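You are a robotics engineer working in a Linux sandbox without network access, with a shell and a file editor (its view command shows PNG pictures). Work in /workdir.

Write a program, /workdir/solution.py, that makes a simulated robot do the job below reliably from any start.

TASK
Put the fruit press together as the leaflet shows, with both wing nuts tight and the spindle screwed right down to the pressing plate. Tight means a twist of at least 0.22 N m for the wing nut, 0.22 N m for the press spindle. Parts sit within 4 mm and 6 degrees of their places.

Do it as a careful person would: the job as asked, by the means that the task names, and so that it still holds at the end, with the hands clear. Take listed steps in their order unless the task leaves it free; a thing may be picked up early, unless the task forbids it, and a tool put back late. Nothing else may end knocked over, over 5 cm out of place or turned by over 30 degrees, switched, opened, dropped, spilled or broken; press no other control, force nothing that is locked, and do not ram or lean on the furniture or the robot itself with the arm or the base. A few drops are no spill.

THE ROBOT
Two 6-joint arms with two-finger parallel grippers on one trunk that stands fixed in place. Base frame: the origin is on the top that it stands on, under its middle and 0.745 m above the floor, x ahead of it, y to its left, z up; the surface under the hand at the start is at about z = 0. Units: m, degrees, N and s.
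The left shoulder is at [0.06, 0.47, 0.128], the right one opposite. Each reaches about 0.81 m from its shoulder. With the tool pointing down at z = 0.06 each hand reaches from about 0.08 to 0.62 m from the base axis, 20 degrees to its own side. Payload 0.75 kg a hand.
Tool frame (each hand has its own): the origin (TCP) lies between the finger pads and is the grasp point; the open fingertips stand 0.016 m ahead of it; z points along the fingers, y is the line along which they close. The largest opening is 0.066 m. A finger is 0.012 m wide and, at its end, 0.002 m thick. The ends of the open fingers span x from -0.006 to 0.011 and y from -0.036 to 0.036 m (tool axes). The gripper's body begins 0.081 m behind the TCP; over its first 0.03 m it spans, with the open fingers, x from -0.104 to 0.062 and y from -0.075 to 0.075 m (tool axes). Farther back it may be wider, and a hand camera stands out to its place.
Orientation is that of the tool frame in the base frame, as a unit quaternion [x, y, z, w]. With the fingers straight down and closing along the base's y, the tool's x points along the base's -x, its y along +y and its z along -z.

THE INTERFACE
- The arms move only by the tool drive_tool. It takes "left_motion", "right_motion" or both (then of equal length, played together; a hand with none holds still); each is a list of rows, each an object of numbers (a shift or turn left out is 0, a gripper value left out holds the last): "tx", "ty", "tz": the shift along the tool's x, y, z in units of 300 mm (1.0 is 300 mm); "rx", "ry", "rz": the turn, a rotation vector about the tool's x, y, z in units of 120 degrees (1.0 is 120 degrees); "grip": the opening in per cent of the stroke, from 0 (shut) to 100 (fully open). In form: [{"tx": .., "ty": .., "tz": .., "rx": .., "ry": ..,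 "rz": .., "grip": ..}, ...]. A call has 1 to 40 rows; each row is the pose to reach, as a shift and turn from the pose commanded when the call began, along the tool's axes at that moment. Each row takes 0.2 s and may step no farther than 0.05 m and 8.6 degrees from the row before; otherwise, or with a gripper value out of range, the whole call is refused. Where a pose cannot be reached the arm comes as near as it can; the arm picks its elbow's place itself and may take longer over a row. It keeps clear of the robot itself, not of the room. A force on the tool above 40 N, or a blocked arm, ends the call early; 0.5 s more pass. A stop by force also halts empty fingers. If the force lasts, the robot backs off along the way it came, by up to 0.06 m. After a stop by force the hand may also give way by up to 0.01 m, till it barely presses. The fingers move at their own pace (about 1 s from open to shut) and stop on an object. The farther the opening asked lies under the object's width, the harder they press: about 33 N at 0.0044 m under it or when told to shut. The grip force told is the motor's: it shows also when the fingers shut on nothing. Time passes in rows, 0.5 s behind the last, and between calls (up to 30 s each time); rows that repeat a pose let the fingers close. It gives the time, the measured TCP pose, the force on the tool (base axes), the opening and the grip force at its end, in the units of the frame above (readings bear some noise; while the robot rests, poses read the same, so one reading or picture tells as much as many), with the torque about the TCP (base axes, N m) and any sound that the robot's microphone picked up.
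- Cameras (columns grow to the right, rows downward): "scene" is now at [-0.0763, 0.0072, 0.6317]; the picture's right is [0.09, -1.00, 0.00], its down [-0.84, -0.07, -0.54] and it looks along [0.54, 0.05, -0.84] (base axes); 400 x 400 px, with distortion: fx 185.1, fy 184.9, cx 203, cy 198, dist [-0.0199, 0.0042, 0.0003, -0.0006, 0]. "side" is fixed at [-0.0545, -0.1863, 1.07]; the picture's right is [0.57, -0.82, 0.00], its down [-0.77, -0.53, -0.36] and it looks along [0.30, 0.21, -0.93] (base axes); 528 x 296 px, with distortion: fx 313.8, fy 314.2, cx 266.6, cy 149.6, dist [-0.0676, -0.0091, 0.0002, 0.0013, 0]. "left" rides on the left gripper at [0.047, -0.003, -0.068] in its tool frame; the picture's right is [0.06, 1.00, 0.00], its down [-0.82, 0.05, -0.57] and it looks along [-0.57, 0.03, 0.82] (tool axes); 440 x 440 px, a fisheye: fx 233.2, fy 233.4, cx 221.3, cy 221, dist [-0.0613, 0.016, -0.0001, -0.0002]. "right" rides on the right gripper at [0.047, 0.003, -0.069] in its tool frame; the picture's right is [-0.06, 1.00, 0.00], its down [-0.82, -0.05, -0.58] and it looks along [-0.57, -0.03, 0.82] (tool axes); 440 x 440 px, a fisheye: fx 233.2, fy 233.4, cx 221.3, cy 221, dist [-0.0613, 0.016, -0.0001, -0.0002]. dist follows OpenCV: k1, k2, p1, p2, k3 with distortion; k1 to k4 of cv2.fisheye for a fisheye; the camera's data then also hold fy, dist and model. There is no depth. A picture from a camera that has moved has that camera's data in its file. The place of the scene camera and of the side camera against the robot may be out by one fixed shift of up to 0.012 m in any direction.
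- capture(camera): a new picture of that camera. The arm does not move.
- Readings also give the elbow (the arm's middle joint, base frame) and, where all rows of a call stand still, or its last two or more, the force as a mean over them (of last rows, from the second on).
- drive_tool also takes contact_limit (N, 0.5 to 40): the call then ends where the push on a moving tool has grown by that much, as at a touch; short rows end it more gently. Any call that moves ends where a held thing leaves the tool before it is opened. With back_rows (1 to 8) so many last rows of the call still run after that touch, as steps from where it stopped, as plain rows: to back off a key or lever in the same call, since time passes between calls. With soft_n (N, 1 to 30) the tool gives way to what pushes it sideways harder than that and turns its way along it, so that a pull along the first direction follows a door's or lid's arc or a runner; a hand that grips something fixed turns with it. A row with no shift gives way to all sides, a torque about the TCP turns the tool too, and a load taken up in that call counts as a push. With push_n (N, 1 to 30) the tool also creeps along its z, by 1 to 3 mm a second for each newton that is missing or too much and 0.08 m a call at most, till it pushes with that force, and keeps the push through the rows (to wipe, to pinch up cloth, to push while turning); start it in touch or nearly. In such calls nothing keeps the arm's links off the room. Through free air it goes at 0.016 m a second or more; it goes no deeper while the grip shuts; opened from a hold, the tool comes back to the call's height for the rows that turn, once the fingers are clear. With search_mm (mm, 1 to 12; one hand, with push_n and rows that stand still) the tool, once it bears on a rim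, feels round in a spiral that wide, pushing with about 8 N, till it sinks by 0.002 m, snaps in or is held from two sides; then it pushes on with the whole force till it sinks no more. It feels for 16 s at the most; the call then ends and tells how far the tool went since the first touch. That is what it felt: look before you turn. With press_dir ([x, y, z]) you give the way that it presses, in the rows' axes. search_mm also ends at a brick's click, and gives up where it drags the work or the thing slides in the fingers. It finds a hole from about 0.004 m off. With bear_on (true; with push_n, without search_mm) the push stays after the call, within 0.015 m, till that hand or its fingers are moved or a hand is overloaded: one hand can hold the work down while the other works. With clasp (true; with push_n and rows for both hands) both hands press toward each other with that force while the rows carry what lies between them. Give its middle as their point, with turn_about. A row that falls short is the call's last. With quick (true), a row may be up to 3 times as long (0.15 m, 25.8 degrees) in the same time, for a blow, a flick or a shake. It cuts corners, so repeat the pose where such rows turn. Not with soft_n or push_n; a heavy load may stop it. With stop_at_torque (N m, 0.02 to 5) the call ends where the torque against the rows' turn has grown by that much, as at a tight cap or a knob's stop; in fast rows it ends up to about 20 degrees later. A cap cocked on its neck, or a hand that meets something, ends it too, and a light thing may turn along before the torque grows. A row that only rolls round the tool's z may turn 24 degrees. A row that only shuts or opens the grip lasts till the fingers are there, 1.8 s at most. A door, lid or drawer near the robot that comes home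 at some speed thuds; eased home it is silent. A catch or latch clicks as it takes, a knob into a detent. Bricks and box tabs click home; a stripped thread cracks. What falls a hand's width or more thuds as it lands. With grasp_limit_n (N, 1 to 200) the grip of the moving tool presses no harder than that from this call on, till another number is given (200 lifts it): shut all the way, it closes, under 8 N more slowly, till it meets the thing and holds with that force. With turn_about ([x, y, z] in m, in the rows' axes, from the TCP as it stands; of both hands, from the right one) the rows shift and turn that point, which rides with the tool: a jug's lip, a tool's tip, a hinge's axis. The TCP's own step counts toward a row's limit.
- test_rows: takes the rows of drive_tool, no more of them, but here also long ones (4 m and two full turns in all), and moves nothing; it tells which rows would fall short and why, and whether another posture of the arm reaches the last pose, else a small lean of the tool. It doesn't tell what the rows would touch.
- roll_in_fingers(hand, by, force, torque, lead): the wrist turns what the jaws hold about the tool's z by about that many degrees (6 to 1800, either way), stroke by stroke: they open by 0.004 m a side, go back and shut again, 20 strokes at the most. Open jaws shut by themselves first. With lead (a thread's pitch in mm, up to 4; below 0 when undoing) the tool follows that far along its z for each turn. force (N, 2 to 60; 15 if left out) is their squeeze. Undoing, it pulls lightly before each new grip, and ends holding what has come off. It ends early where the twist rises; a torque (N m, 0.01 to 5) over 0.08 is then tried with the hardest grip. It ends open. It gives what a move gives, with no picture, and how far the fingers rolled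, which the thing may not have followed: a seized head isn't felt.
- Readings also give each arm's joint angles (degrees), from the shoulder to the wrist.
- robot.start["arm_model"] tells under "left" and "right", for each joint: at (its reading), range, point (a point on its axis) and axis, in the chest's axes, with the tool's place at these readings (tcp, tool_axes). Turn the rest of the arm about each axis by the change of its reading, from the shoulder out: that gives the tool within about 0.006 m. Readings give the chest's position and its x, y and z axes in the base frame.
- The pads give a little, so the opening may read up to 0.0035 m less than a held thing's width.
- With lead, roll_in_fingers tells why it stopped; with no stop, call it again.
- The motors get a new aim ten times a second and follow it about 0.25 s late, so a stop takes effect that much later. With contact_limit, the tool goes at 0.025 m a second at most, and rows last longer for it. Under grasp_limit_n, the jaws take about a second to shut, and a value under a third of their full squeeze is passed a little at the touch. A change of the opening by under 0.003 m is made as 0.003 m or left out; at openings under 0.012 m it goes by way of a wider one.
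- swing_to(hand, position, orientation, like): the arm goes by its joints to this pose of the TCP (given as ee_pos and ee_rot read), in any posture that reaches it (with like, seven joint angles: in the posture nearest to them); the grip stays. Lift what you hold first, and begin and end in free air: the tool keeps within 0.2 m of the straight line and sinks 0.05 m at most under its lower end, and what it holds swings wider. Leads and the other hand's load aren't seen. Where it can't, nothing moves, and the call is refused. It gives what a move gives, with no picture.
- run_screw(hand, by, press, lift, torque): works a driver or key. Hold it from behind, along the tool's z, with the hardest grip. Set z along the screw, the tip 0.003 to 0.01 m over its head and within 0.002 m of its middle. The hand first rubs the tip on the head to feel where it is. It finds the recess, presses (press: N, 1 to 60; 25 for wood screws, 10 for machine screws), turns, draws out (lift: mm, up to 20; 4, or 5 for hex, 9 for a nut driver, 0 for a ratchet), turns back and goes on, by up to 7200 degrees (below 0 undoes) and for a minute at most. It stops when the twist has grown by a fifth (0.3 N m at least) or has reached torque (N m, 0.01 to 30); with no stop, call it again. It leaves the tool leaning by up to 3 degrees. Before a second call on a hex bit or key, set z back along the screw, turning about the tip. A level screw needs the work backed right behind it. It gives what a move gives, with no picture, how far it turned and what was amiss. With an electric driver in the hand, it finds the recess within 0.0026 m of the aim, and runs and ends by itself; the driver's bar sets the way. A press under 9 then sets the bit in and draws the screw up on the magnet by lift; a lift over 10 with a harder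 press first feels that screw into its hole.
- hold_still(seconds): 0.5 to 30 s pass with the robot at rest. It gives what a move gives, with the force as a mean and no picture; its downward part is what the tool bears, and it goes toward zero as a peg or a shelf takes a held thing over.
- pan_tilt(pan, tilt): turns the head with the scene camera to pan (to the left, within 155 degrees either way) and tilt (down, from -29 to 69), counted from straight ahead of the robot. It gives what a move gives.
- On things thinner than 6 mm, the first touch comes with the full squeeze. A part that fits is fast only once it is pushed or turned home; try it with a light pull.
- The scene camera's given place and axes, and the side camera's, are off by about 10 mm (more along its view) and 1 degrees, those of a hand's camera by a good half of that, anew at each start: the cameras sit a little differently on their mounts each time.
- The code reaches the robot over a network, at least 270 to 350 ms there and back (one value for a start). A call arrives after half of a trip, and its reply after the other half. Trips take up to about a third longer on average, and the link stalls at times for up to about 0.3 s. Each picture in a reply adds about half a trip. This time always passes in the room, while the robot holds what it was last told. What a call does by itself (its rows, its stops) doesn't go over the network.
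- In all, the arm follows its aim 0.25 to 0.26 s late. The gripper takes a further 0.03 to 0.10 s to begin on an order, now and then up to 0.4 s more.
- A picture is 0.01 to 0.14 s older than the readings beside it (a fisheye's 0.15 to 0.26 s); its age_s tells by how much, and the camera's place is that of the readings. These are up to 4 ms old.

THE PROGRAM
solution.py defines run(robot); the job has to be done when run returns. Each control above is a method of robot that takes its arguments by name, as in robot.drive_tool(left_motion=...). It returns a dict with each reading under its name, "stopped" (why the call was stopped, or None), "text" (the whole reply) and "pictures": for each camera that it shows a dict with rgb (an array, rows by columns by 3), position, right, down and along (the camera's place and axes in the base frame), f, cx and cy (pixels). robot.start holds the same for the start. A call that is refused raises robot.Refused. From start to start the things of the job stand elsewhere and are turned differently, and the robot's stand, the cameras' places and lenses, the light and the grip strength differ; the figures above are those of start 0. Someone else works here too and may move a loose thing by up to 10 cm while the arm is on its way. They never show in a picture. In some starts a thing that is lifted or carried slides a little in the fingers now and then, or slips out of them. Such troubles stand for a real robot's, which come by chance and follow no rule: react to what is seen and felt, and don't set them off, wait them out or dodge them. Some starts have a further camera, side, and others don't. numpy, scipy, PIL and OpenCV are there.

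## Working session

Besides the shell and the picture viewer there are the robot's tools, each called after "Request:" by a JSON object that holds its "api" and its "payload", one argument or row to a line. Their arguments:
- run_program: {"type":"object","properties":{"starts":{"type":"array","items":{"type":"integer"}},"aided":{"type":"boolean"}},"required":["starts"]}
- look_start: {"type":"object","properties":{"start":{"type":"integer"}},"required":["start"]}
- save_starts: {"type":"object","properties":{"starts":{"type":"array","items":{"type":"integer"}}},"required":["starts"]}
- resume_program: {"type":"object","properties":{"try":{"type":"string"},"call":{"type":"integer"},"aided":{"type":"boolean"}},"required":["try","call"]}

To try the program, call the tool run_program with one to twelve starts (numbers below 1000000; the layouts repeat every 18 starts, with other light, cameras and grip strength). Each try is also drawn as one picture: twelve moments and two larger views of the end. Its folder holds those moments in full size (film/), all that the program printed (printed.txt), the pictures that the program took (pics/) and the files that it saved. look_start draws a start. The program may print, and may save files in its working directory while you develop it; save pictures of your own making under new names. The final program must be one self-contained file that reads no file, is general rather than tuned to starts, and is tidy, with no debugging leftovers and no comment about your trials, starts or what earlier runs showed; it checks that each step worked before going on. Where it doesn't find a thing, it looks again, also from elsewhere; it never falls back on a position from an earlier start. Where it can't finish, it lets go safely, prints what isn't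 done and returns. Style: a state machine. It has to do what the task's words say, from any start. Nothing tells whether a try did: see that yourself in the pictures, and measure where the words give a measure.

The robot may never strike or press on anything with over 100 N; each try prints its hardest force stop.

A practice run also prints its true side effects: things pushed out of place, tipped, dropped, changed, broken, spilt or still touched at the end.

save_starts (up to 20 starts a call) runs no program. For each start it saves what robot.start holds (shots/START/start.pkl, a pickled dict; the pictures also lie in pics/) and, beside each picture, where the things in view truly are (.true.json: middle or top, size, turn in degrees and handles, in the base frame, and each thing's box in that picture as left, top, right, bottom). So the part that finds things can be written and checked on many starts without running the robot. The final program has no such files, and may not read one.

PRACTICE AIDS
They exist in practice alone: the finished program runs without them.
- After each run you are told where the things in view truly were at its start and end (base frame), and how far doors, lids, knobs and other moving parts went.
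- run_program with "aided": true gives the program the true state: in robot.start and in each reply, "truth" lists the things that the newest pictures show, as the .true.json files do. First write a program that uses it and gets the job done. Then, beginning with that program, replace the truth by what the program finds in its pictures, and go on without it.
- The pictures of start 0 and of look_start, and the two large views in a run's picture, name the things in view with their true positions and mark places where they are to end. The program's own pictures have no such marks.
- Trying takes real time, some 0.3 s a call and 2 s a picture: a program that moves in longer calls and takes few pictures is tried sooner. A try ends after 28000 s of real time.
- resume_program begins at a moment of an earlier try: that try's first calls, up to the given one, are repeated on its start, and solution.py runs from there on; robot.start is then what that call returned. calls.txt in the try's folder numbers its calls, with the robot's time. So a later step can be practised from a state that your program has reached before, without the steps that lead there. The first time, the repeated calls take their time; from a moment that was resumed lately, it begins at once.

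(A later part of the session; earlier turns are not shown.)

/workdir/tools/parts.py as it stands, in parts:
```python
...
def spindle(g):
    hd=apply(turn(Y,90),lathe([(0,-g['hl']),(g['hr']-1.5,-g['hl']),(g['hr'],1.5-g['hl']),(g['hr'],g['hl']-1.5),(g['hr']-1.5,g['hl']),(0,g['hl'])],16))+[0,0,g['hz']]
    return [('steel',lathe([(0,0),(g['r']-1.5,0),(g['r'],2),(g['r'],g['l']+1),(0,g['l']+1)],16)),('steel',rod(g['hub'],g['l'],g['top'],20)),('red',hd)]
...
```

```bash
cd /workdir
cp -r src src_ctx8; cat src/a_geometry.py src/b_parts.py src/c_vision.py
```

```text
import copy
from collections import namedtuple
from contextlib import suppress

import cv2
import numpy as np
from scipy.spatial.transform import Rotation

# ------------------------------------------------------------------ geometry
# Poses are 4 x 4 matrices; lengths are in metres and angles in degrees.

MM = 0.001
X, Y, Z = np.eye(3)
norm, inv = np.linalg.norm, np.linalg.inv


def unit(v):
    return np.asarray(v, float) / norm(v)


def pose(R=np.eye(3), p=(0, 0, 0)):
    T = np.eye(4)
    T[:3, :3], T[:3, 3] = R, p
    return T


def shift(p):
    return pose(p=p)


def turn(axis, deg=1.0):
    return pose(Rotation.from_rotvec(np.radians(deg) * np.asarray(axis, float)).as_matrix())


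def nudge(v):
    """A small motion from millimetres and degrees."""
    return shift(v[:3] * MM) @ turn(v[3:6])


def apply(T, P):
    return np.asarray(P, float) @ T[:3, :3].T + T[:3, 3]


def rotvec(T):
    return np.degrees(Rotation.from_matrix(T[:3, :3]).as_rotvec())


def gap(A, B):
    """Distance and angle between two poses."""
    return norm(A[:3, 3] - B[:3, 3]), norm(rotvec(inv(A) @ B))


def blend(A, B, s):
    return pose((A @ turn(rotvec(inv(A) @ B), s))[:3, :3], A[:3, 3] + s * (B[:3, 3] - A[:3, 3]))


def about(p, T):
    """The motion T carried out about the point p."""
    return shift(p) @ T @ shift(-np.asarray(p))


def up(dz):
    return shift([0, 0, dz])


def heading(v):
    return np.degrees(np.arctan2(v[1], v[0]))


def angle(a, b):
    return np.degrees(np.arctan2(norm(np.cross(a, b)), np.dot(a, b)))


def wrap(deg, period=360):
    return (deg + period / 2) % period - period / 2


def placed(x, y, yaw=0.0, z=0.0):
    return shift([x, y, z]) @ turn(Z, yaw)


def level(T):
    """The pose T with its z axis set upright."""
    return placed(T[0, 3], T[1, 3], heading(T[:3, 0]), T[2, 3])


def circle(r, n=12):
    a = np.arange(n) * 2 * np.pi / n
    return r * np.c_[np.cos(a), np.sin(a)]


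def rect(a, b):
    return np.array([[a, b], [-a, b], [-a, -b], [a, -b]]) / 2


def loft(rings):
    """A solid from (outline, height) rings that run outward, up and inward again."""
    return np.array([np.c_[outline, np.full(len(outline), z)] for outline, z in rings])


def lathe(profile, n=32):
    return loft([(circle(r, n), z) for r, z in profile])


def prism(outline, z0, z1):
    outline = np.array(outline, float)
    middle = outline * 0 + outline.mean(0)
    return loft([(middle, z0), (outline, z0), (outline, z1), (middle, z1)])


def rod(r, z0, z1, n=24):
    return prism(circle(r, n), z0, z1)


def bore(r, z0, z1):
    """The two rims of a hole through another solid."""
    return lathe([(r, z0), (r + 1, z0 + 0.5), (r + 1, z1 - 0.5), (r, z1)], 20)


def pick(fields, keep):
    return {name: values[keep] for name, values in fields.items()}


class Shape:
    """A part's outline and faces, from (finish, solid) pairs in millimetres."""

    def __init__(self, solids):
        self.solids, edges, faces = solids, [], []
        for finish, grid in solids:
            a = grid * MM
            b, d = np.roll(a, -1, 1), np.roll(a, -1, 0)
            c = np.roll(b, -1, 0)
            n = np.cross(c - a, d - b)
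            n /= norm(n, axis=-1, keepdims=True) + 1e-15
            for p, q, m in ((a, b, np.roll(n, 1, 0)), (d, a, np.roll(n, 1, 1))):
                edges.append([v.reshape(-1, 3) for v in (p, q, n, m)] + [np.full(n.size // 3, finish)])
            faces += [np.stack(corners, -2).reshape(-1, 3, 3) for corners in ((a, b, c), (a, c, d))]
        A, B, N1, N2, finish = map(np.concatenate, zip(*edges))
        convex = np.sum(np.cross(N1, N2) * (B - A), 1) > 1e-9
        self.all = dict(A=A, B=B, N1=N1, N2=N2, finish=finish, index=np.arange(len(A)))
        self.lines = pick(self.all, convex)
        faces = np.concatenate(faces)
        normals = np.cross(faces[:, 1] - faces[:, 0], faces[:, 2] - faces[:, 0])
        real = norm(normals, axis=1) > 1e-12
        self.faces, self.normals = faces[real], normals[real]

    def depth(self, eye, P):
        """The share of the way from the eye to each point at which a face is first met."""
        faces = self.faces - eye
        height = np.sum(self.normals * faces[:, 0], 1)
        front = height < 0
        faces, height, normals, rays = faces[front], height[front], self.normals[front], P - eye
        hit = np.ones((len(rays), len(faces)), bool)
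        for k in range(3):
            hit &= rays @ np.cross(faces[:, k], faces[:, (k + 1) % 3]).T <= 0
        i, j = np.nonzero(hit)
        share = np.full(len(rays), np.inf)
        np.minimum.at(share, i, height[j] / np.minimum(np.sum(rays[i] * normals[j], 1), -1e-20))
        return share

    def edges(self, eye, spacing):
        """Points on the edges that the eye sees, about `spacing` radians apart."""
        E = dict(self.lines)
        E['front1'], E['front2'] = (np.sum((eye - E['A']) * E[n], 1) > 0 for n in ('N1', 'N2'))
        E['rim'] = E['front1'] != E['front2']
        E = pick(E, E['rim'] | (E['front1'] & (np.sum(E['N1'] * E['N2'], 1) < 0.6)))
        sight = eye - E['A']
        steps = norm(np.cross(E['B'] - E['A'], sight), axis=1) / np.sum(sight ** 2, 1) / spacing
        total = np.r_[0, np.cumsum(steps)]
        marks = np.arange(0.5, total[-1])
        k = np.searchsorted(total, marks) - 1
        E = pick(E, k)
        E['t'] = ((marks - total[k]) / steps[k])[:, None]
        E['P'] = E['A'] + E['t'] * (E['B'] - E['A'])
        E['D'] = (E['B'] - E['A']) / norm(E['B'] - E['A'], axis=1, keepdims=True)
        E['out'] = E['N1'] + E['N2']
        E = pick(E, self.depth(eye, E['P'] + 0.1 * MM * E['out']) > 0.998)
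        E['free'] = E['rim'] & np.isinf(self.depth(eye, E['P'] + 0.5 * MM * E['out']))
        return E

# --------------------------------------------------------------------- parts
# Sizes in millimetres. Each part's origin is under its middle as it stands in the finished press.

SOCKET_RING, SOCKET_FLOOR, SOCKET_TOP = 60.5, 26.5, 43.0
POST, POST_TOP, STUD_TOP = 105.0, 150.0, 173.0
STAVE_LENGTH, PLATE_HEIGHT, BEAM_HEIGHT, BLOCK_HEIGHT = 95.0, 112.5, 12.0, 34.5
HOOP_SEAT, PLATE_FLOOR = 110.5, 26.0
SLOTS = [shift([x * MM, 0, 0.012]) for x in range(-100, 101, 40)]


def base_solids():
    outer, inner = rect(17.9, 30.7), rect(10.7, 24.1)
    socket = loft([(outer, 21), (outer, SOCKET_TOP), (inner, SOCKET_TOP), (inner, 21)]) + [SOCKET_RING, 0, 0]
    solids = [('dish', lathe([(0, 13), (84.5, 13), (90, 40.2), (85.7, 40.2), (81, 22), (0, 22)], 60)),
              ('dish', apply(turn(Y, -90), rod(6.9, 84, 110, 12)) + [0, 0, 18.5])]
    solids += [('dish', apply(turn(Z, 30 * k), socket)) for k in range(12)]
    for y in (POST, -POST):
        solids += [('steel', rod(7.4, 21, POST_TOP, 16) + [0, y, 0]), ('steel', rod(4.1, POST_TOP - 1, STUD_TOP, 16) + [0, y, 0]),
                   ('dish', prism(rect(27.8, 35), 13, 22.5) + [0, y - 4 * np.sign(y), 0])]
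    return solids


def nut_solids():
    wing = apply(turn(X, 90), prism([(8.5, 2.6), (18.9, 8.2), (20.9, 21.4), (13.1, 22.2), (7.6, 12.3)], -1.4, 1.4))
    return [('brass', rod(9, 0, 12.1, 20)), ('hole', bore(4.3, 0, 12.1)), ('brass', wing), ('brass', apply(turn(Z, 180), wing))]


def spindle_solids():
    handle = lathe([(0, -31.5), (5.9, -31.5), (7.4, -30), (7.4, 30), (5.9, 31.5), (0, 31.5)], 16)
    return [('red', apply(turn(Y, 90), handle) + [0, 0, 76]), ('steel', rod(10.9, 66, 85, 20)),
            ('steel', lathe([(0, 0), (3.9, 0), (5.4, 2), (5.4, 67), (0, 67)], 16))]


def rack_solids():
    outer, inner = rect(36.2, 22), rect(28.8, 14)
    collar = loft([(outer, 11), (outer, 28), (inner, 28), (inner, 11)])
    return [('wood', prism(rect(249.5, 59.5), 0, 12))] + [('wood', collar + [x, 0, 0]) for x in range(-100, 101, 40)]


SHAPES = {
    'base': Shape(base_solids()),
    'rack': Shape(rack_solids()),
    'stave': Shape([('pale', loft([(rect(0, 0), 0), (rect(21.2, 8.6), 0), (rect(23.6, 10.6), 3), (rect(23.6, 10.6), STAVE_LENGTH),
                                   (rect(0, 0), STAVE_LENGTH)]))]),
    'hoop': Shape([('steel', lathe([(69.5, 1), (71.3, 1), (71.3, 14), (55.2, 14), (55.2, 13.5), (69.5, 13.5)], 60))]),
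    'plate': Shape([('wood', rod(50.8, 0, 13.5, 40)), ('steel', lathe([(0, 13), (24, 13), (24, 15), (11, 23), (0, 23)], 24)),
                    ('steel', rod(11, 20, 112)), ('steel', rod(14.1, 111.5, PLATE_HEIGHT))]),
    'beam': Shape([('green', prism(rect(237, 29.4), 0, BEAM_HEIGHT))] +
                  [('hole', bore(r, 0, BEAM_HEIGHT) + [x, 0, 0]) for x, r in ((0, 6.4), (POST, 4.5), (-POST, 4.5))]),
    'nut': Shape(nut_solids()),
    'spindle': Shape(spindle_solids()),
    'block': Shape([('wood', prism(rect(59.3, 59.3), 0, BLOCK_HEIGHT)), ('hole', bore(7, 5, BLOCK_HEIGHT))]),
}


def row(xs, *ys):
    return [(x, y) for x in xs for y in ys]


# How things look on the table: (colour, weight, height, points); a negative weight marks where the colour ends.
PROBES = {
    'base': [('green', 3, 40, circle(80, 24)), ('green', 1, 22, circle(25, 6)), ('green', -2, 38, circle(102, 10)[[0, 1, 2, 3, 4, 6, 7, 8, 9]]),
             ('green', 0.7, 20, [(-102, 0)] + row((-11, 11), -108, 108))],
    'rack': [('wood', 2, 12, row(range(-115, 116, 23), -23, 23)), ('wood', -2, 4, row(range(-115, 116, 46), -42, 42) + row((-136, 136), -20, 0, 20)),
             ('pale', 1, 100, row(range(-100, 101, 40), 0))],
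    'hoop': [('steel', 2, 14, circle(63, 16)), ('steel', -1, 14, circle(44, 10)), ('steel', -1, 14, circle(83, 16))],
    'plate': [('steel', 1, 18, circle(16, 6)), ('wood', 2, 13, circle(39, 12)), ('wood', -1, 6, circle(64, 12)), ('steel', 0.5, 112, circle(6, 3))],
    'beam': [('green', 2, 12, row(range(-112, 113, 16), 0)), ('green', -1.5, 8, row(range(-105, 106, 30), -26, 26)), ('green', -0.5, 8, row((-130, 130), 0))],
    'block': [('wood', 2, 34, row((-22, 0, 22), -22, 22) + row((-22, 22), 0)), ('wood', -2, 17, circle(54, 12))],
    'pot': [('clay', 1, 25, circle(18, 6)), ('clay', 1, 70, circle(28, 8)), ('clay', -0.7, 20, circle(70, 12))],
    'leaflet': [('steel', 2, 10, row((6,), *range(-200, 201, 40))), ('steel', -2, 0, row((-12,), *range(-200, 201, 40)))] +
               [('steel', weight, z, row((0.58 * z,), -y, y)) for z in (30, 90, 150) for weight, y in ((0.4, 206), (-0.4, 238))],
    'nut': [('brass', 2, 10, circle(5, 4)), ('brass', -1, 10, circle(32, 8))],
    'spindle': [('red', 2, 11, row((-25, -17, 17, 25), 38)), ('red', -1, 11, row((-44, 0, 44), 38) + row((-22, 22), 20, 56)),
                ('steel', 1, 9, row((0,), -30, -15, 0, 15, 38))],
}

# -------------------------------------------------------------------- vision

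# Colour directions that are higher on a finish than on the table, which is scaled to (1, 1, 1).
CUES = {'green': (-1, 1, 0), 'dish': (-1, 1, 0), 'brass': (0.5, 0.5, -1), 'red': (1, -1, 0)}
# Corners of the finger on the +y side at zero opening: near tip, far tip, ridge, pad root, near root.
FINGER = np.array([(9.2, 0.1, 16.4), (-0.7, -0.1, 15.2), (20.5, 28, -43), (-26.2, 6.9, -55), (19.3, 6.1, -40)]) * MM
EDGE_WORTH = 8  # the most that one straight edge counts, in points, so that short edges are not outvoted


def finger(side, opening):
    return (FINGER + [0, opening / 2, 0]) * [1, side, 1]


def sample(image, uv):
    uv = np.asarray(uv, np.float32)
    flat = uv.reshape(-1, 2)
    padded = np.resize(flat, (len(flat) // 1024 + 1, 1024, 2))
    values = cv2.remap(image, padded, None, cv2.INTER_LINEAR)
    return values.reshape((-1,) + image.shape[2:])[:len(flat)].reshape(uv.shape[:-1] + image.shape[2:])


def ramp(value, low, high):
    return np.clip((value - low) / (high - low), 0, 1)


class View:
    """A picture with its camera's pose, its colours taken relative to the table's."""

    def __init__(self, picture, T=None):
        axes = np.c_[picture['right'], picture['down'], picture['along']]
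        self.T = pose(Rotation.from_matrix(axes).as_matrix(), picture['position']) if T is None else T
        self.focal = np.array([picture['f'], picture.get('fy', picture['f'])])
        self.centre = np.array([picture['cx'], picture['cy']], float)
        self.k = np.array(picture.get('dist', np.zeros(5)), float)
        self.fisheye = picture.get('model') == 'fisheye'
        self.rgb = cv2.GaussianBlur(picture['rgb'].astype(np.float32), (0, 0), 0.6)
        v, u = np.indices(self.rgb.shape[:2])
        self.valid = np.float32(np.hypot(u - self.centre[0], v - self.centre[1]) < (230 if self.fisheye else 1e4))
        self.valid[[0, -1]] = self.valid[:, [0, -1]] = 0
        self.balance()

    def balance(self):
        grid = np.stack(np.meshgrid(np.arange(0.05, 0.56, 0.006), np.arange(-0.5, 0.5, 0.006), [0]), -1).reshape(-1, 3)
        uv = self.see(grid)
        weight = sample(self.valid, uv) / np.sum((grid - self.T[:3, 3]) ** 2, 1)
        logs = np.log(sample(self.rgb, uv) + 3)
        tone = np.c_[logs[:, 0] - logs[:, 1], logs[:, 1] - logs[:, 2], logs[:, 1]]
        weight *= (tone[:, 0] > 0.05) & (tone[:, 1] > 0.14) & (tone[:, 2] > 3.4)
        order = np.argsort(tone, 0)
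        middle = np.argmax(np.cumsum(weight[order], 0) >= weight.sum() / 2, 0)
        a, b, light = tone[order[middle, range(3)], range(3)] if weight.any() else (0.23, 0.32, 4.6)
        self.img = np.float32((self.rgb + 3) / np.exp([light + a, light, light - b]))
        logs = np.log(cv2.GaussianBlur(self.img, (0, 0), 0.6) + 0.02)
        self.red, self.yellow, self.light = logs[..., 0] - logs[..., 1], logs[..., 1] - logs[..., 2], logs[..., 1]

    def hide_fingers(self, mount, opening):
        t = np.linspace(0, 1, 12)[:, None]
        for side in (1, -1):
            near, far, ridge, root, _ = apply(inv(mount), finger(side, opening))
            top, inner = self.project(near + 0.85 * t * (ridge - near)), self.project(far + t * (root - far))
            outer = self.centre[0] + 400 * side
            outline = np.int32(np.r_[top[::-1], inner, [[inner[-1, 0], 500], [outer, 500], [outer, top[-1, 1] - 25]]])
            cv2.fillPoly(self.valid, [outline], 0)
            cv2.polylines(self.valid, [outline], True, 0, 3)
        self.balance()

    def hide(self, P):
        """Leave out the part of the picture that these points span."""
        cv2.fillConvexPoly(self.valid, cv2.convexHull(np.int32(np.round(self.see(P)))), 0)

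    def without(self, hulls):
        view = copy.copy(self)
        view.valid = self.valid.copy()
        for P in hulls:
            view.hide(P)
        return view

    def project(self, P):
        """Pixels of points in the camera's frame."""
        k = self.k
        if self.fisheye:
            r = np.hypot(P[..., 0], P[..., 1]) + 1e-12
            t = np.minimum(np.arctan2(r, P[..., 2]), 1.5)
            t = t * (1 + t ** 2 * (k[0] + t ** 2 * (k[1] + t ** 2 * (k[2] + t ** 2 * k[3]))))
            return P[..., :2] * (t / r)[..., None] * self.focal + self.centre
        x, y = (np.clip(P[..., i] / np.maximum(P[..., 2], 1e-6), -1.6, 1.6) for i in (0, 1))
        r2 = x * x + y * y
        g = 1 + r2 * (k[0] + r2 * (k[1] + r2 * k[4])) + 2 * k[2] * y + 2 * k[3] * x
        return np.stack([x * g + k[3] * r2, y * g + k[2] * r2], -1) * self.focal + self.centre

    def see(self, P):
        return self.project(apply(inv(self.T), P))

    def across(self, T, E):
        """Pixels and outward pixel normals of the edge points E at the pose T in the camera's frame."""
        uv = self.project(apply(T, E['P']))
        along, out = (self.project(apply(T, E['P'] + 1e-5 * E[name])) - uv for name in ('D', 'out'))
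        normal = along[:, ::-1] * [1, -1] / (norm(along, axis=1, keepdims=True) + 1e-12)
        return uv, normal * np.where(np.sum(normal * out, 1) < 0, -1, 1)[:, None]

    def steps(self, uv, normal, E, reach):
        """Offsets and strengths of the colour steps along each normal, and which points are in view."""
        s = np.arange(-reach - 1.25, reach + 1.3, 0.5)
        line = uv[:, None] + s[:, None] * normal[:, None]
        side = (normal[:, ::-1] * [1, -1])[:, None]
        colour = sum(sample(self.img, line + k * side) for k in (-1, 0, 1)) / 3
        valid = sample(self.valid, line) > 0.99
        valid = valid[:, :-3] & valid[:, 3:]
        drop = (colour[:, :-3] - colour[:, 3:])
        step = np.where(E['cue'].any(1)[:, None], np.einsum('nsc,nc->ns', drop, E['cue']), norm(drop, axis=2) / 1.73)
        a, b, c = step[:, :-2], step[:, 1:-1], step[:, 2:]
        peak = (b > a) & (b >= c) & (b > 0) & valid[:, :-2] & valid[:, 2:]
        offset = s[1:-4] + 0.75 + np.clip(0.25 * (a - c) / np.minimum(a - 2 * b + c, -1e-6), -0.5, 0.5)
        contrast = (b / ((colour[:, 1:-4] + colour[:, 4:-1]).mean(2) / 2 + 0.22)) ** 2
        strength = np.where(peak, contrast / (contrast + 0.07 ** 2), 0)
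        strength[E['pale']] *= ramp(colour[E['pale'], :-5, 0], 0.4, 0.65)
        best = np.argsort(-strength, 1)[:, :5]
        return np.take_along_axis(offset, best, 1), np.take_along_axis(strength, best, 1), valid[:, valid.shape[1] // 2]


def outline(shape, view, T, others=(), spacing=0.014):
    """The edge points of a shape at T in the camera's frame, each with its colour cue and weight."""
    E = shape.edges(inv(T)[:3, 3], spacing)
    for other, U in others:
        U = inv(U) @ view.T
        E = pick(E, other.depth(U[:3, 3], apply(U @ T, E['P'])) > 0.995)
    E['cue'], E['w'] = np.zeros((len(E['P']), 3)), np.where(E['rim'], 1.0, 0.5)
    for finish, cue in CUES.items():
        E['cue'][(E['finish'] == finish) & E['free']] = cue
    E['pale'] = (E['finish'] == 'pale') & E['rim']
    inside = (E['finish'] == 'dish') & ~E['free']
    top1, top2 = E['N1'][:, 2] > 0.9, E['N2'][:, 2] > 0.9
    E['cue'][inside], E['w'][inside] = Y, 0.5 * (top1 | top2)[inside]
    E['out'][inside] = np.where(top1[:, None], E['N2'], E['N1'])[inside]
    E['w'] *= np.minimum(1, EDGE_WORTH / np.bincount(E['index'])[E['index']])
    return pick(E, E['w'] > 0)


def nearest_step(offset, strength, expected, width, floor):
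    w = strength * np.exp(-0.5 * ((offset - expected[:, None]) / width) ** 2)
    total = w.sum(1)
    return (w * offset).sum(1) / (total + 1e-12), total / (total + floor)


def scout(J, offset, strength, weight, sigma):
    """The parameters that meet the most edges, sought by sampling over their whole spread."""
    rng, bins = np.random.default_rng(0), np.arange(-40, 40.1, 0.5)
    centres, spread = np.zeros((1, len(sigma))), 1.3 * np.asarray(sigma, float)
    for width, kept in ((1.8, 60), (1.3, 15), (0.9, 1)):
        table = (strength[..., None] * np.exp(-0.5 * ((offset[..., None] - bins) / width) ** 2)).max(1) * weight[:, None]
        x = np.r_[centres, np.repeat(centres, 1800 // len(centres), 0) + spread * rng.normal(size=(1800, len(sigma)))]
        met = table[np.arange(len(J)), np.clip(np.int32(2 * x @ J.T + 80.5), 0, 160)].sum(1) / weight.sum()
        centres, spread = x[np.argsort(0.004 * np.sum((x / sigma) ** 2, 1) - met)[:kept]], spread * 0.35
    return centres[0]


def adjust(terms, sigma, reaches, wide=False):
    """Find the parameters x (zero mean, spread sigma) that lay model edges on the pictures' edges.

    A term is (view, pose in the camera's frame as a function of x, edges as a function of that pose).
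    Returns x and, for each term, the share of its edges that is met and their number."""
    x = np.zeros(len(sigma))
    prior = np.diag(np.asarray(sigma, float) ** -2)
    for reach in reaches:
        rows, start = [], x
        for k, (view, where, edges) in enumerate(terms):
            T = where(x)
            E = edges(T)
            uv, normal = view.across(T, E)
            moved = [where(x + 1e-3 * e) for e in np.eye(len(x))]
            J = np.stack([np.sum((view.project(apply(U, E['P'])) - uv) * normal, 1) / 1e-3 for U in moved], 1)
            rows.append((J, *view.steps(uv, normal, E, reach), E['w'], np.full(len(uv), k)))
        J, offset, strength, seen, weight, term = map(np.concatenate, zip(*rows))
        if not seen.any():
            return x, np.zeros(len(terms)), np.zeros(len(terms))
        if wide:
            x, wide = scout(J, offset, strength, weight * seen, sigma), False
            continue
        for width in (0.4 * reach,) * 4 + (0.28 * reach,) * 4:
            expected = J @ (x - start)
            found, trust = nearest_step(offset, strength, expected, width, 0.08)
            Jw = J.T * trust * weight / (1 + 0.4 * reach) ** 2
            x = x + np.linalg.solve(Jw @ J + prior, Jw @ (found - expected) - prior @ x)
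    met = nearest_step(offset, strength, J @ (x - start), 0.8, 0.3)[1]
    count = np.bincount(term, weight * seen, len(terms))
    return x, np.bincount(term, weight * met * seen, len(terms)) / np.maximum(count, 1), count


def fit(view, shape, T, sigma, reaches=(16, 3, 2), others=(), pivot=None, spacing=0.014):
    """Refine a shape's pose; sigma is its spread in mm and degrees, in the frame `pivot`.

    Returns the pose, the share of its edge points that the picture meets, and their number."""
    pivot = shift(T[:3, 3]) if pivot is None else pivot
    moved = lambda x: pivot @ nudge(x) @ inv(pivot) @ T
    term = view, lambda x: inv(view.T) @ moved(x), lambda U: outline(shape, view, U, others, spacing)
    x, score, count = adjust([term], sigma, reaches, reaches[0] > 10)
    return moved(x), score[0], count[0]


def fit_mount(picture, mount, opening):
    """The hand camera's pose in the tool's frame, from the open fingers' edges."""
    rows = []
    for side in (1, -1):
        corner = finger(side, opening)
        for a, b, span, n, out, cue, w in ((0, 2, (0.03, 0.85), 40, (1, 0.3, 0.5), -1, 1), (0, 1, (0.15, 0.85), 10, (0, -1, 1), -1, 1.5),
                                           (1, 3, (0.03, 0.9), 50, (-0.3, -1, 0), -1, 1), (0, 4, (0.1, 0.9), 30, (1, -1, 0), 0, 0.5)):
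            line = corner[b] - corner[a]
            rows += [(corner[a] + t * line, unit(line), np.multiply(out, [1, side, 1]), [cue / 3] * 3, w, False) for t in np.linspace(*span, n)]
    E = dict(zip(('P', 'D', 'out', 'cue', 'w', 'pale'), map(np.array, zip(*rows))))
    term = View(picture), lambda x: inv(mount @ nudge(x)), lambda T: E
    x, score, _ = adjust([term], [5, 5, 5, 0.5, 0.5, 0.5], (36, 22, 12, 6, 3, 2))
    return mount @ nudge(x), score[0]


def colour_map(view, colour):
    """How well each pixel matches a colour, from 0 to 1."""
    red, yellow, light = view.red, view.yellow, view.light
    if colour == 'green':
        return ramp(-red, 0.15, 0.3) * ramp(yellow - red, -0.05, 0.05)
    if colour == 'wood':
        return ramp(red, 0.02, 0.08) * ramp(-light, 0.1, 0.3) * ramp(-red, -0.32, -0.22)
    if colour == 'pale':
        return ramp(light, -0.1, 0.2) * ramp(yellow, -0.06, 0.0)
    if colour == 'steel':
        return ramp(-red - yellow, 0.05, 0.18) * ramp(red, -0.35, -0.25) * ramp(light, -0.6, -0.3)
    if colour == 'brass':
        return ramp(yellow, 0.08, 0.3) * ramp(red, -0.05, 0.03) * ramp(light, -1.1, -0.7)
    if colour == 'clay':
        return ramp(red, 0.12, 0.22)
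    return ramp(red, 0.15, 0.45)


def search(view, kind, centre, span, step, yaws=(0,), count=1, apart=0.03, keep=None):
    """The best places for a kind of thing around a centre: a list of (score, pose on the table)."""
    pad = int(max(norm(probe[3], axis=1).max() for probe in PROBES[kind]) * MM / step) + 2
    xs, ys = (c + step * np.arange(-int(s / step) - pad, int(s / step) + pad + 1) for c, s in zip(centre, span))
    grid = np.stack(np.meshgrid(xs, ys, [0.0], indexing='ij'), -1)[:, :, 0]
    layers = [(sample((2 * colour_map(view, colour) - 1) * view.valid, view.see(grid + z * MM * Z)), weight / len(points), np.array(points) * MM)
              for colour, weight, z, points in PROBES[kind]]
    grid = grid[pad:-pad, pad:-pad]
    scores = np.zeros((len(yaws),) + grid.shape[:2], np.float32)
    for score, yaw in zip(scores, yaws):
        for layer, weight, points in layers:
            for i, j in np.int32(np.round(points @ turn(Z, yaw)[:2, :2].T / step)) + pad:
                score += weight * layer[i:i + grid.shape[0], j:j + grid.shape[1]]
    best, found = scores.max(0) / sum(abs(probe[1]) for probe in PROBES[kind]), []
    if keep is not None:
        best[~keep(grid)] = -1
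    for _ in range(count):
        i, j = np.unravel_index(best.argmax(), best.shape)
        found.append((float(best[i, j]), placed(*grid[i, j, :2], yaws[scores[:, i, j].argmax()])))
        best[norm(grid - grid[i, j], axis=2) < apart] = -1
    return found


def match(view, shape, poses, reach=0.015):
    """Of these poses, each free to slide a little on the table, the one whose silhouette covers the shape's colours best."""
    solids = [(finish, grid.reshape(-1, 3) * MM) for finish, grid in shape.solids if finish != 'hole']
    middle = apply(poses[0], np.concatenate([P for _, P in solids]).mean(0))
    pixels = (view.see(middle + MM * np.array([X, Y])) - view.see(middle)).T / MM
    outlines = [[view.see(apply(T, P)) for _, P in solids] for T in poses]
    spread, slide = np.concatenate(sum(outlines, [])), int(min(reach * norm(pixels, 2), 40)) + 1
    corner = np.floor(spread.min(0)) - 4
    size = np.int32(np.minimum(spread.max(0) - corner + 5, 400))
    window = np.stack(np.meshgrid(*(c - slide + np.arange(n + 2 * slide) for c, n in zip(corner, size))), -1)
    maps = {finish: sample((2 * colour_map(view, finish) - 1) * view.valid, window) for finish, _ in solids}
    best = -1, None
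    for T, outline in zip(poses, outlines):
        masks = {finish: np.zeros(size[::-1], np.float32) for finish in maps}
        for (finish, _), uv in zip(solids, outline):
            for other, mask in masks.items():
                cv2.fillConvexPoly(mask, cv2.convexHull(np.int32(8 * (uv - corner))), float(other == finish), shift=3)
        templates = {finish: 2 * mask - cv2.dilate(mask, np.ones((5, 5))) for finish, mask in masks.items()}
        scores = sum(cv2.matchTemplate(maps[finish], template, cv2.TM_CCORR) for finish, template in templates.items())
        _, score, _, at = cv2.minMaxLoc(scores / (sum(abs(template).sum() for template in templates.values()) + 1))
        if score > best[0]:
            best = score, shift([*np.linalg.solve(pixels, np.array(at) - slide), 0]) @ T
    return best
```

```bash
cd /workdir; cat src/d_kin.py src/e_arm.py src/f_world.py
```

```text
# ---------------------------------------------------------------------- arms

UPPER_ARM, UPPER_ARM_SET, FOREARM, HAND = 0.30587, 11.23, 0.300, 0.1997
TOOL_AXES = np.array([[0, 0, 1.0], [0, 1, 0], [-1, 0, 0]])
LIMITS = np.array([[-150, -95, 14, -88, 12, -174], [150, 67, 170, 88, 123, 174]], float)
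MOUNTS = {'left': shift([0.0467, -0.0029, -0.0671]) @ turn([-28.06, -26.44, 83.61]),
          'right': shift([0.0470, 0.0028, -0.0690]) @ turn([-26.89, -28.52, 90.23])}


class Setback(Exception):
    """A step did not work out and has to be tried anew."""


class Nowhere(Setback):
    """There is no place or way for the arm, which has not moved."""


def easy(q):
    """Whether each row of joint angles is a posture that the arm takes with ease."""
    return np.all((q > LIMITS[0]) & (q < LIMITS[1]), -1)


def spin(axis, deg):
    c, s = np.cos(np.radians(deg)), np.sin(np.radians(deg))
    i, j = (axis + 1) % 3, (axis + 2) % 3
    R = np.zeros(np.shape(deg) + (3, 3))
    R[..., axis, axis], R[..., i, i], R[..., j, j], R[..., j, i], R[..., i, j] = 1, c, c, s, -s
    return R


class Chain:
    """The kinematics of one arm; the left one mirrors the right."""

    def __init__(self, hand):
        self.sign = -1 if hand == 'left' else 1
        self.shoulder = np.array([0.06, -0.47 * self.sign, 0.128])

    def links(self, q):
        """Elbow, wrist and tool pose for one or many rows of joint angles."""
        q = np.moveaxis(np.asarray(q, float), -1, 0)
        R = spin(2, self.sign * q[0])
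        elbow = self.shoulder + UPPER_ARM * (R @ spin(1, q[1] + UPPER_ARM_SET))[..., 2]
        R = R @ spin(1, q[1] + q[2] - 90)
        wrist = elbow + FOREARM * R[..., 0]
        R = R @ spin(0, self.sign * q[3]) @ spin(1, q[4]) @ spin(0, self.sign * q[5])
        T = np.zeros(q.shape[1:] + (4, 4))
        T[..., :3, :3], T[..., :3, 3], T[..., 3, 3] = R @ TOOL_AXES, wrist + HAND * R[..., 0], 1
        return elbow, wrist, T

    def tool(self, q):
        return self.links(q)[2]

    def joints(self, T):
        """Joint angles for one or many tool poses; not numbers beyond the arm's length."""
        atan = lambda y, x: np.degrees(np.arctan2(y, x))
        acos = lambda c: np.degrees(np.arccos(np.where(abs(c) <= 1 + 1e-9, np.clip(c, -1, 1), np.nan)))
        x, y, z = np.moveaxis(T[..., :3, 3] - HAND * T[..., :3, 2] - self.shoulder, -1, 0)
        d = np.sqrt(x * x + y * y + z * z)
        bend = acos((d * d - UPPER_ARM ** 2 - FOREARM ** 2) / (2 * UPPER_ARM * FOREARM))
        lean = acos(z / d) - acos((UPPER_ARM ** 2 + d * d - FOREARM ** 2) / (2 * UPPER_ARM * d))
        W = spin(1, 90 - lean - bend) @ spin(2, -atan(y, x)) @ T[..., :3, :3] @ TOOL_AXES.T
        flip = np.where(W[..., 2, 0] > 0, -1, 1)
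        roll, twist = atan(flip * W[..., 1, 0], -flip * W[..., 2, 0]), atan(flip * W[..., 0, 1], flip * W[..., 0, 2])
        q = np.stack([atan(y, x), lean - UPPER_ARM_SET, bend + UPPER_ARM_SET, roll, flip * acos(W[..., 0, 0]), twist], -1)
        return q * [self.sign, 1, 1, self.sign, 1, self.sign]

    def slack(self, q):
        """How far each joint sags under the arm's weight, and half the dead band that its friction gives it."""
        elbow, wrist, T = self.links(q + 1e-3 * np.eye(7, 6))
        heights = np.array([elbow[:, 2], wrist[:, 2], T[:, 2, 3] - wrist[:, 2]])
        upper, fore, hand = np.degrees(heights[:, :6] - heights[:, 6:]) / 1e-3
        sag = [0, 0.73, 0, 0, 0, 0] * upper + [0, 2.17, 1.75, 0, 0, 0] * fore + [0, 0.96, 0, 3.25, 1.92, 0] * hand
        return sag, [0.33, 0.13, 0.43, 0.08, 0.09, 0.29] + [0, 1.11, 0, 0, 0, 0] * abs(fore) + [0, 0, 0, 0.8, 0.8, 0] * abs(hand)

    def jacobian(self, q, point=(0, 0, 0)):
        """Metres of a tool point and degrees of turn, in base axes, for each degree of each joint."""
        T = self.tool(q)
        moved = self.tool(q + 1e-3 * np.eye(6))
        return np.array([np.r_[apply(U, point) - apply(T, point), rotvec(U @ inv(T))] for U in moved]).T / 1e-3


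def read_pose(reply, hand):
    return pose(Rotation.from_quat(reply[hand + '_ee_rot']).as_matrix(), reply[hand + '_ee_pos'])


def read_joints(reply, hand, chain):
    """The motors' angles, made finer by the pose that is read beside them."""
    q = np.delete(np.array(reply[hand + '_joint angles'], float), 2)
    T = read_pose(reply, hand)
    miss = np.r_[T[:3, 3] - chain.tool(q)[:3, 3], rotvec(T @ inv(chain.tool(q)))]
    weight = np.array([1 / 6e-5] * 3 + [1 / 0.04] * 3)
    J = chain.jacobian(q) * weight[:, None]
    return q + np.linalg.solve(J.T @ J + np.eye(6) / 0.03 ** 2, J.T @ (miss * weight))


OPEN = 0.066
QUICK = 2.2  # how many times as long quick rows are


class Arm:
    """One arm in true joint angles: the motors' readings plus calibrated offsets."""

    def __init__(self, robot, hand):
        self.robot, self.hand, self.chain = robot, hand, Chain(hand)
        self.offset, self.bias = np.zeros(6), np.zeros(6)
        self.mount = self.finger_view = MOUNTS[hand]
        self.held = self.grasp = self.width = None
        self.misses = 0
        self.note(robot.start)
        self.anchor()

    def note(self, reply):
        self.reply, self.read = reply, read_joints(reply, self.hand, self.chain)
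        self.opening = reply[self.hand + '_opening']

    def anchor(self):
        """Order the arm to stay where it is by an absolute pose: rows count from the commanded one, which is never read."""
        self.command, self.ordered = read_pose(self.reply, self.hand), self.read
        angles = self.read + self.bias + self.chain.slack(self.q)[0]
        T = self.chain.tool(angles)
        with suppress(self.robot.Refused):
            self.note(self.robot.swing_to(hand=self.hand, position=T[:3, 3].tolist(), like=np.insert(self.read, 2, 0).tolist(),
                                          orientation=Rotation.from_matrix(T[:3, :3]).as_quat().tolist()))
            self.command, self.ordered = T, angles

    @property
    def q(self):
        return self.read + self.offset

    @property
    def T(self):
        return self.chain.tool(self.q)

    @property
    def height(self):
        """How far the lowest fingertip is above the table."""
        return min(apply(self.T, finger(side, self.opening)[:2])[:, 2].min() for side in (1, -1))

    @property
    def twist(self):
        """The torque with which the tool turns something clockwise, seen from above."""
        return self.reply[self.hand + '_ft_torque'][2]

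    def send(self, angles, grip=None, **options):
        """Order rows of motor angles. Returns why the robot stopped, or None."""
        for first in range(0, len(angles), 40):
            poses, rows, turned = self.chain.tool(angles[first:first + 40]), [], np.zeros(3)
            for T in poses:
                step = inv(self.command) @ T
                short = rotvec(step)
                turned = min(short, short * (1 - 360 / (norm(short) + 1e-9)), key=lambda v: norm(v - turned))
                rows.append(dict(zip(('tx', 'ty', 'tz', 'rx', 'ry', 'rz'), map(float, np.r_[step[:3, 3] / 0.3, turned / 120]))))
                if grip is not None:
                    rows[-1]['grip'] = float(np.clip(100 * grip / OPEN, 0, 100))
            self.note(self.robot.drive_tool(**{self.hand + '_motion': rows}, **options))
            stopped = self.reply['stopped']
            if stopped:
                log('STOP', stopped, self.T[:3, 3] / MM, self.opening, self.twist)  # dev
                self.anchor()
                log('  anchored', self.T[:3, 3] / MM, self.twist, self.reply['stopped'])  # dev
                return stopped
            self.command = poses[-1]
        self.ordered = angles[-1]
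        return None

    def spaced(self, angles, pace):
        """The rows with more put between wherever one would step too far."""
        rows, last = [], self.ordered
        for q in angles:
            distance, turned = gap(self.chain.tool(last), self.chain.tool(q))
            count = int(max(distance / 0.044, turned / 8.0) / pace) + 1
            rows += [last + (q - last) * (k + 1) / count for k in range(count)]
            last = q
        return np.array(rows)

    def follow(self, path, grip=None, free=True, **options):
        """Go through rows of true joint angles, leading each joint by its sag and its dead band.

        A free move that ends where it should also teaches what is left of each joint's error."""
        if not np.isfinite(path).all():
            raise Setback('out of reach')
        before, last, way, rows = self.read, self.q, np.zeros(6), []
        for q in path:
            moved = abs(q - last) > 0.012
            way, last = np.where(moved, np.sign(q - last), way), np.where(moved, q, last)
            sag, play = self.chain.slack(q)
            rows.append(q - self.offset + self.bias + sag + way * play)
            rows[-1][2] = max(rows[-1][2], UPPER_ARM_SET + 1.5)
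        stopped = self.send(self.spaced(rows, QUICK if options.get('quick') else 1), grip, **options)
        if stopped and 'stop_at_torque' not in options:
            raise Setback('the %s arm was stopped' % self.hand)
        if free and not stopped and gap(self.T, self.chain.tool(path[-1]))[0] < 0.009:
            lead = self.ordered - self.read - sag
            slid = (way != 0) & (abs(self.read - before) > 0.04)
            shown = np.where(slid, lead - way * play, np.clip(self.bias, lead - play, lead + play))
            self.bias = np.clip(self.bias + np.where(slid, 0.5, 0.7) * (shown - self.bias), -0.7, 0.7)
            REC.append((self.hand, before, np.array(rows), self.read, way, self.reply[self.hand + '_wrist_force'], self.reply[self.hand + '_ft_torque'], self.held and self.held.kind))  # dev
        return stopped

    def through(self, goals, step=0.035, **options):
        """Move in joint space through the goals, easing out at the last."""
        points = np.array([self.q] + list(goals))
        dense = np.concatenate([np.linspace(a, b, 12, endpoint=False) for a, b in zip(points, points[1:])] + [points[-1:]])
        poses = self.chain.tool(dense)
        effort = [max(d / step, a / 7.2) for d, a in map(gap, poses, poses[1:])]
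        effort = np.maximum(effort, abs(np.diff(dense, axis=0)).max(1) / 12) / (QUICK if options.get('quick') else 1)
        clock = np.r_[0, np.cumsum(effort + 1e-9)]
        marks = np.r_[np.arange(clock[-1] - 0.6, 0, -1)[::-1], max(clock[-1] - 0.15, 0.85 * clock[-1]), clock[-1]]
        self.follow(np.array([np.interp(marks, clock, joint) for joint in dense.T]).T, **options)

    def straight(self, *goals, spacing=0.01):
        """Joint angles along straight lines from the tool's pose through the goals."""
        poses = [self.T]
        for start, goal in zip([self.T, *goals], goals):
            distance, turned = gap(start, goal)
            count = int(max(distance / spacing, turned / 4)) + 1
            poses += [blend(start, goal, (k + 1) / count) for k in range(count)]
        path = self.chain.joints(np.array(poses))
        if not np.all(abs(np.diff(path, axis=0)) < 90):
            raise Setback('out of reach')
        return path[1:]

    def line(self, *goals, step=0.015, **options):
        self.through(self.straight(*goals), step, **options)

    def miss(self, T, point=(0, 0, 0)):
        return apply(T, point) - apply(self.T, point)

    def settle(self, T, point=(0, 0, 0), within=0.8 * MM, tries=3):
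        """Work the tool to a nearby pose until a point of it is there."""
        for _ in range(tries):
            log('   settle', self.miss(T, point) / MM)  # dev
            if norm(self.miss(T, point)) > 0.009:
                raise Setback('something is in the way')
            if norm(self.miss(T, point) * [1, 1, 0.4]) < within and gap(self.T, T)[1] < 0.7:
                break
            self.line(T, step=0.01)

    def press(self, T, shake=0.0):
        """Aim at a pose that something may be in the way of, circling round it by `shake` at the end."""
        ring = np.r_[circle(shake / 2, 6), circle(shake, 8), [[0, 0]]] if shake else []
        self.follow(self.straight(T, *(shift([x, y, 0]) @ T for x, y in ring), spacing=0.004), free=False)

    def swivel(self, T, axis, degrees, sink=0.0, step=7.2, **options):
        """From the pose T, turn clockwise round the plumb line through a point, sinking by `sink` on the way."""
        shares = np.linspace(0, 1, int(abs(degrees) / step) + 2)[1:]
        return self.follow(self.chain.joints(np.array([up(-sink * s) @ about(axis, turn(Z, -degrees * s)) @ T for s in shares])), **options)

    def orbit(self, T, point, **options):
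        """Turn the tool to the pose T round a point of its own."""
        goal = self.chain.joints(T)
        if not np.isfinite(goal).all():
            raise Setback('out of reach')
        poses = self.chain.tool(np.linspace(self.q, goal, int(abs(goal - self.q).max() / 10) + 2))
        points = poses[:, :3, :3] @ point + poses[:, :3, 3]
        poses[:, :3, 3] += np.linspace(points[0], points[-1], len(poses)) - points
        angles = self.chain.joints(poses[1:])
        self.through(angles[np.isfinite(angles).all(1)], **options)

    def relax(self, grip=None):
        self.follow([self.q], grip, free=False)

    def grip(self, opening):
        self.send(np.array([self.ordered]), opening)

    def look(self):
        picture = self.robot.capture(camera=self.hand)['pictures'][self.hand]
        view = View(picture, self.T @ self.mount)
        view.hide_fingers(self.finger_view, self.opening)
        view.dev = keep_shot(self, picture)  # dev
        return view


# --------------------------------------------------------------------- world

# Room that things take: (middle, half sizes, corner radius round z), in millimetres.
BULK = {
    'base': [((0, 0, 21), (0, 0, 22), 90), ((-100, 0, 14), (10, 7, 14), 0), ((0, 0, 12), (14, 119, 12), 0)] +
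            [((0, y, top / 2), (0, 0, top / 2), r) for y in (POST, -POST) for top, r in ((POST_TOP, 7.5), (STUD_TOP, 4))],
    'rack': [((0, 0, 6), (125, 30, 6), 0), ((0, 0, 14), (118, 11, 14), 0)],
    'stave': [((0, 0, 47.5), (12, 5.5, 47.5), 0)],
    'hoop': [((x, y, 7), (0, 0, 7), 9) for x, y in circle(63, 28)],
    'plate': [((0, 0, 7), (0, 0, 7), 51), ((0, 0, 56), (0, 0, 56.5), 14)],
    'beam': [((0, 0, 6), (119, 15, 6), 0)],
    'nut': [((0, 0, 6), (0, 0, 6), 9), ((0, 0, 13), (21, 2, 10), 0)],
    'spindle': [((0, 0, 33), (0, 0, 33), 6), ((0, 0, 76), (32, 7.5, 7.5), 0), ((0, 0, 76), (0, 0, 10), 11)],
    'block': [((0, 0, 17), (30, 30, 18), 0)],
    'pot': [((0, 0, 50), (0, 0, 50), 46)],
    'leaflet': [((25, 0, 145), (20, 220, 150), 0)],
    'mast': [((0, 0, 300), (0, 0, 300), 25), ((0, 0, 20), (0, 0, 20), 50)],
    'shoulder': [((0, 0, 80), (0, 0, 80), 60), ((0, 0, 12), (0, 0, 12), 105)],
}
VAGUE = 0.015  # the further berth for things that are only seen from afar, given up grudgingly
# Balls that cover the gripper: centre and radius in the tool's frame, and the way that each goes as the fingers open.
FINGER_BALLS = [(1, 1.5, 14.5, 2), (7.5, 1.5, 14.5, 2), (0, 3, 6, 3.5), (8, 3.5, 6, 3.5), (-2, 5, -4, 5), (8, 6, -4, 5), (-4, 7, -16, 7),
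                (8, 10, -16, 7), (-8, 9, -30, 8), (10, 15, -30, 8), (-13, 12, -46, 11), (10, 20, -44, 11), (-12, 20, -66, 16), (8, 24, -64, 16)]
BODY_BALLS = [(-3, y, -102, 23) for y in (-54, -27, 0, 27, 54)] + [(-82, 0, -106, 27), (-50, 0, -120, 25), (48, 0, -76, 14), (44, 0, -100, 18),
                                                                    (0, 0, -135, 38), (0, 0, -170, 38), (0, 0, -200, 42)]
GRIPPER = np.array([(x, side * y, z, r, side) for side in (1, -1) for x, y, z, r in FINGER_BALLS] +
                   [(*ball, 0) for ball in BODY_BALLS]) * [MM, MM, MM, MM, 0.5]


class Thing:
    """Something on the table. `seen` tells whether its pose stands on a close look, `sure` whether a second one agreed."""

    def __init__(self, kind, T):
        self.kind, self.T, self.shape = kind, T, SHAPES.get(kind)
        self.seen = self.sure = False
        self.holder, self.riders = None, []
        self.hulls = []
        for middle, half, radius in BULK[kind]:
            around = (rect(2 * half[0], 2 * half[1])[:, None] + circle(radius)).reshape(-1, 2)
            self.hulls.append((loft([(around, -half[2]), (around, half[2])]).reshape(-1, 3) + middle) * MM)
        self.corners = np.concatenate(self.hulls)

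    @property
    def middle(self):
        return apply(self.T, (self.corners.min(0) + self.corners.max(0)) / 2)

    @property
    def root(self):
        return self.holder.root if self.holder else self

    def attach(self, holder):
        if self.holder:
            self.holder.riders.remove(self)
        self.holder = holder
        if holder:
            holder.riders.append(self)

    def family(self):
        """The thing and all that stands on it."""
        return [self] + [thing for rider in self.riders for thing in rider.family()]

    def move(self, T):
        motion = T @ inv(self.T)
        for thing in self.family():
            thing.T = motion @ thing.T

    def laden(self):
        return Shape([(finish, apply(inv(self.T) @ thing.T, grid * MM) / MM) for thing in self.family() for finish, grid in thing.shape.solids])

    def skin(self):
        """Points on the thing's edges, in its own frame."""
        lines = self.shape.lines
        P = np.concatenate([lines['A'] + t * (lines['B'] - lines['A']) for t in np.linspace(0, 1, 13)])
        return P[np.unique(np.round(P / 0.012), axis=0, return_index=True)[1]]

    def distance(self, P):
        local, best = apply(inv(self.T), P) / MM, np.inf
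        for middle, half, radius in BULK[self.kind]:
            d = abs(local - middle) - half
            side = np.hypot(np.maximum(d[..., 0], 0), np.maximum(d[..., 1], 0)) + np.minimum(d[..., :2].max(-1), 0) - radius
            best = np.minimum(best, np.hypot(np.maximum(side, 0), np.maximum(d[..., 2], 0)) + np.minimum(np.maximum(side, d[..., 2]), 0))
        return best * MM


class World:
    """The things on the table, and ways round them."""

    def __init__(self, arms):
        self.things = [Thing('mast', np.eye(4))] + [Thing('shoulder', placed(*arm.chain.shoulder[:2])) for arm in arms]

    def add(self, kind, T):
        self.things.append(Thing(kind, T))
        return self.things[-1]

    def all(self, kind):
        return [thing for thing in self.things if thing.kind == kind]

    def distance(self, P, cap, skip=(), radius=0.0):
        """How far each ball is from the nearest thing, up to a cap."""
        shape, radius = P.shape[:-1], np.broadcast_to(radius, P.shape[:-1]).ravel()
        P, least = P.reshape(-1, 3), np.full(len(radius), cap)
        for thing in self.things:
            if thing not in skip:
                corners, near = apply(thing.T, thing.corners), np.arange(len(P))
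                for k in (1, 2, 0):
                    middle, half = (corners[:, k].min() + corners[:, k].max()) / 2, np.ptp(corners[:, k]) / 2
                    near = near[abs(P[near, k] - middle) < half + radius[near] + cap + VAGUE]
                if len(near):
                    room = thing.distance(P[near]) - radius[near]
                    least[near] = np.minimum(least[near], np.maximum(room - VAGUE, room / 8) if thing.kind in ('pot', 'leaflet') else room)
        return least.reshape(shape)

    def clearance(self, arm, angles, opening, cap, skip=(), load=np.zeros((0, 3))):
        """The least distance from the arm and its load to anything, for each row of joint angles.

        Fingertips may work close to the table, so their height counts fourfold."""
        elbow, wrist, T = arm.chain.links(angles)
        balls = np.r_[GRIPPER, np.c_[load, np.zeros((len(load), 2))]]
        local = balls[:, :3] + np.multiply.outer(opening, balls[:, 4:] * Y)
        share = np.linspace(0.1, 0.9, 9)[:, None]
        forearm = wrist[..., None, :] + share * (elbow - wrist)[..., None, :]
        P = np.concatenate([local @ np.swapaxes(T[..., :3, :3], -1, -2) + T[..., None, :3, 3], forearm], -2)
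        radius = np.r_[balls[:, 3], [0.038] * len(share)]
        height = (P[..., 2] - radius) * np.where((radius > 0) & (radius < 6 * MM), 4, 1)
        return np.minimum(height, self.distance(P, cap, [arm.held, *skip], radius)).min(-1)

    @staticmethod
    def sweep(arm, points, step):
        """Rows of joint angles through the waypoints, and how far the tool has gone at each."""
        path = np.concatenate([np.linspace(a, b, int(abs((b - a) * [1, 1, 1, 0.5, 0.5, 0.3]).max() / step) + 2) for a, b in zip(points, points[1:])])
        return path, np.r_[0, np.cumsum(norm(np.diff(arm.chain.tool(path)[:, :3, 3], axis=0), axis=1))]

    def route(self, arm, goal, opening, margin=0.025):
        """Joint-space waypoints to the goal that keep clear of things."""
        start, rng = arm.q, np.random.default_rng(0)
        load = apply(inv(arm.grasp), arm.held.skin()) if arm.held else np.zeros((0, 3))
        raised = lambda share, lift: start + share * (goal - start) - [0, lift, 0, 0, 0, 0]
        lifted = lambda q, dz: arm.chain.joints(up(dz) @ arm.chain.tool(q))
        firsts = [[]] + [[lifted(start, dz)] for dz in (0.03, 0.06, 0.1, 0.14, 0.19)] + [[raised(0.2, lift)] for lift in (6, 14, 24)]
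        lasts = [[]] + [[lifted(goal, dz)] for dz in (0.03, 0.07, 0.12)] + [[raised(*via)] for via in row((0.55, 0.9), 5, 10, 16, 24, 34)]
        options = [first + last for first in firsts for last in lasts if np.isfinite(first + last).all()]
        options.sort(key=lambda vias: self.sweep(arm, [start, *vias, goal], 6)[1][-1])
        options += [[raised(share, 18) + rng.normal(0, [4, 10, 10, 5, 8, 10]) for share in (0, 1)] for _ in range(80)]
        best = np.inf, None
        for vias in options:
            points = np.array([start] + [np.clip(via, *LIMITS) for via in vias] + [goal])
            path, way = self.sweep(arm, points, 1.5)
            room = self.clearance(arm, path, opening, margin, load=load)
            leaving = np.where(room[0] < 0.012, way, np.maximum(way - 0.07, 0))
            wanted = np.minimum(margin, np.minimum(room[0] + 0.25 * leaving, room[-1] + 0.25 * (way[-1] - way))) - 2 * MM
            best = min(best, ((wanted - room).max(), points[1:]), key=lambda pair: pair[0])
            if best[0] <= 0:
                break
        best[0] > 0 and log('   route', len(best[1]), 'short %.1f' % (best[0] / MM))  # dev
        if best[0] > 0.5 * margin:
            raise Nowhere('no clear way')
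        return best[1]
```

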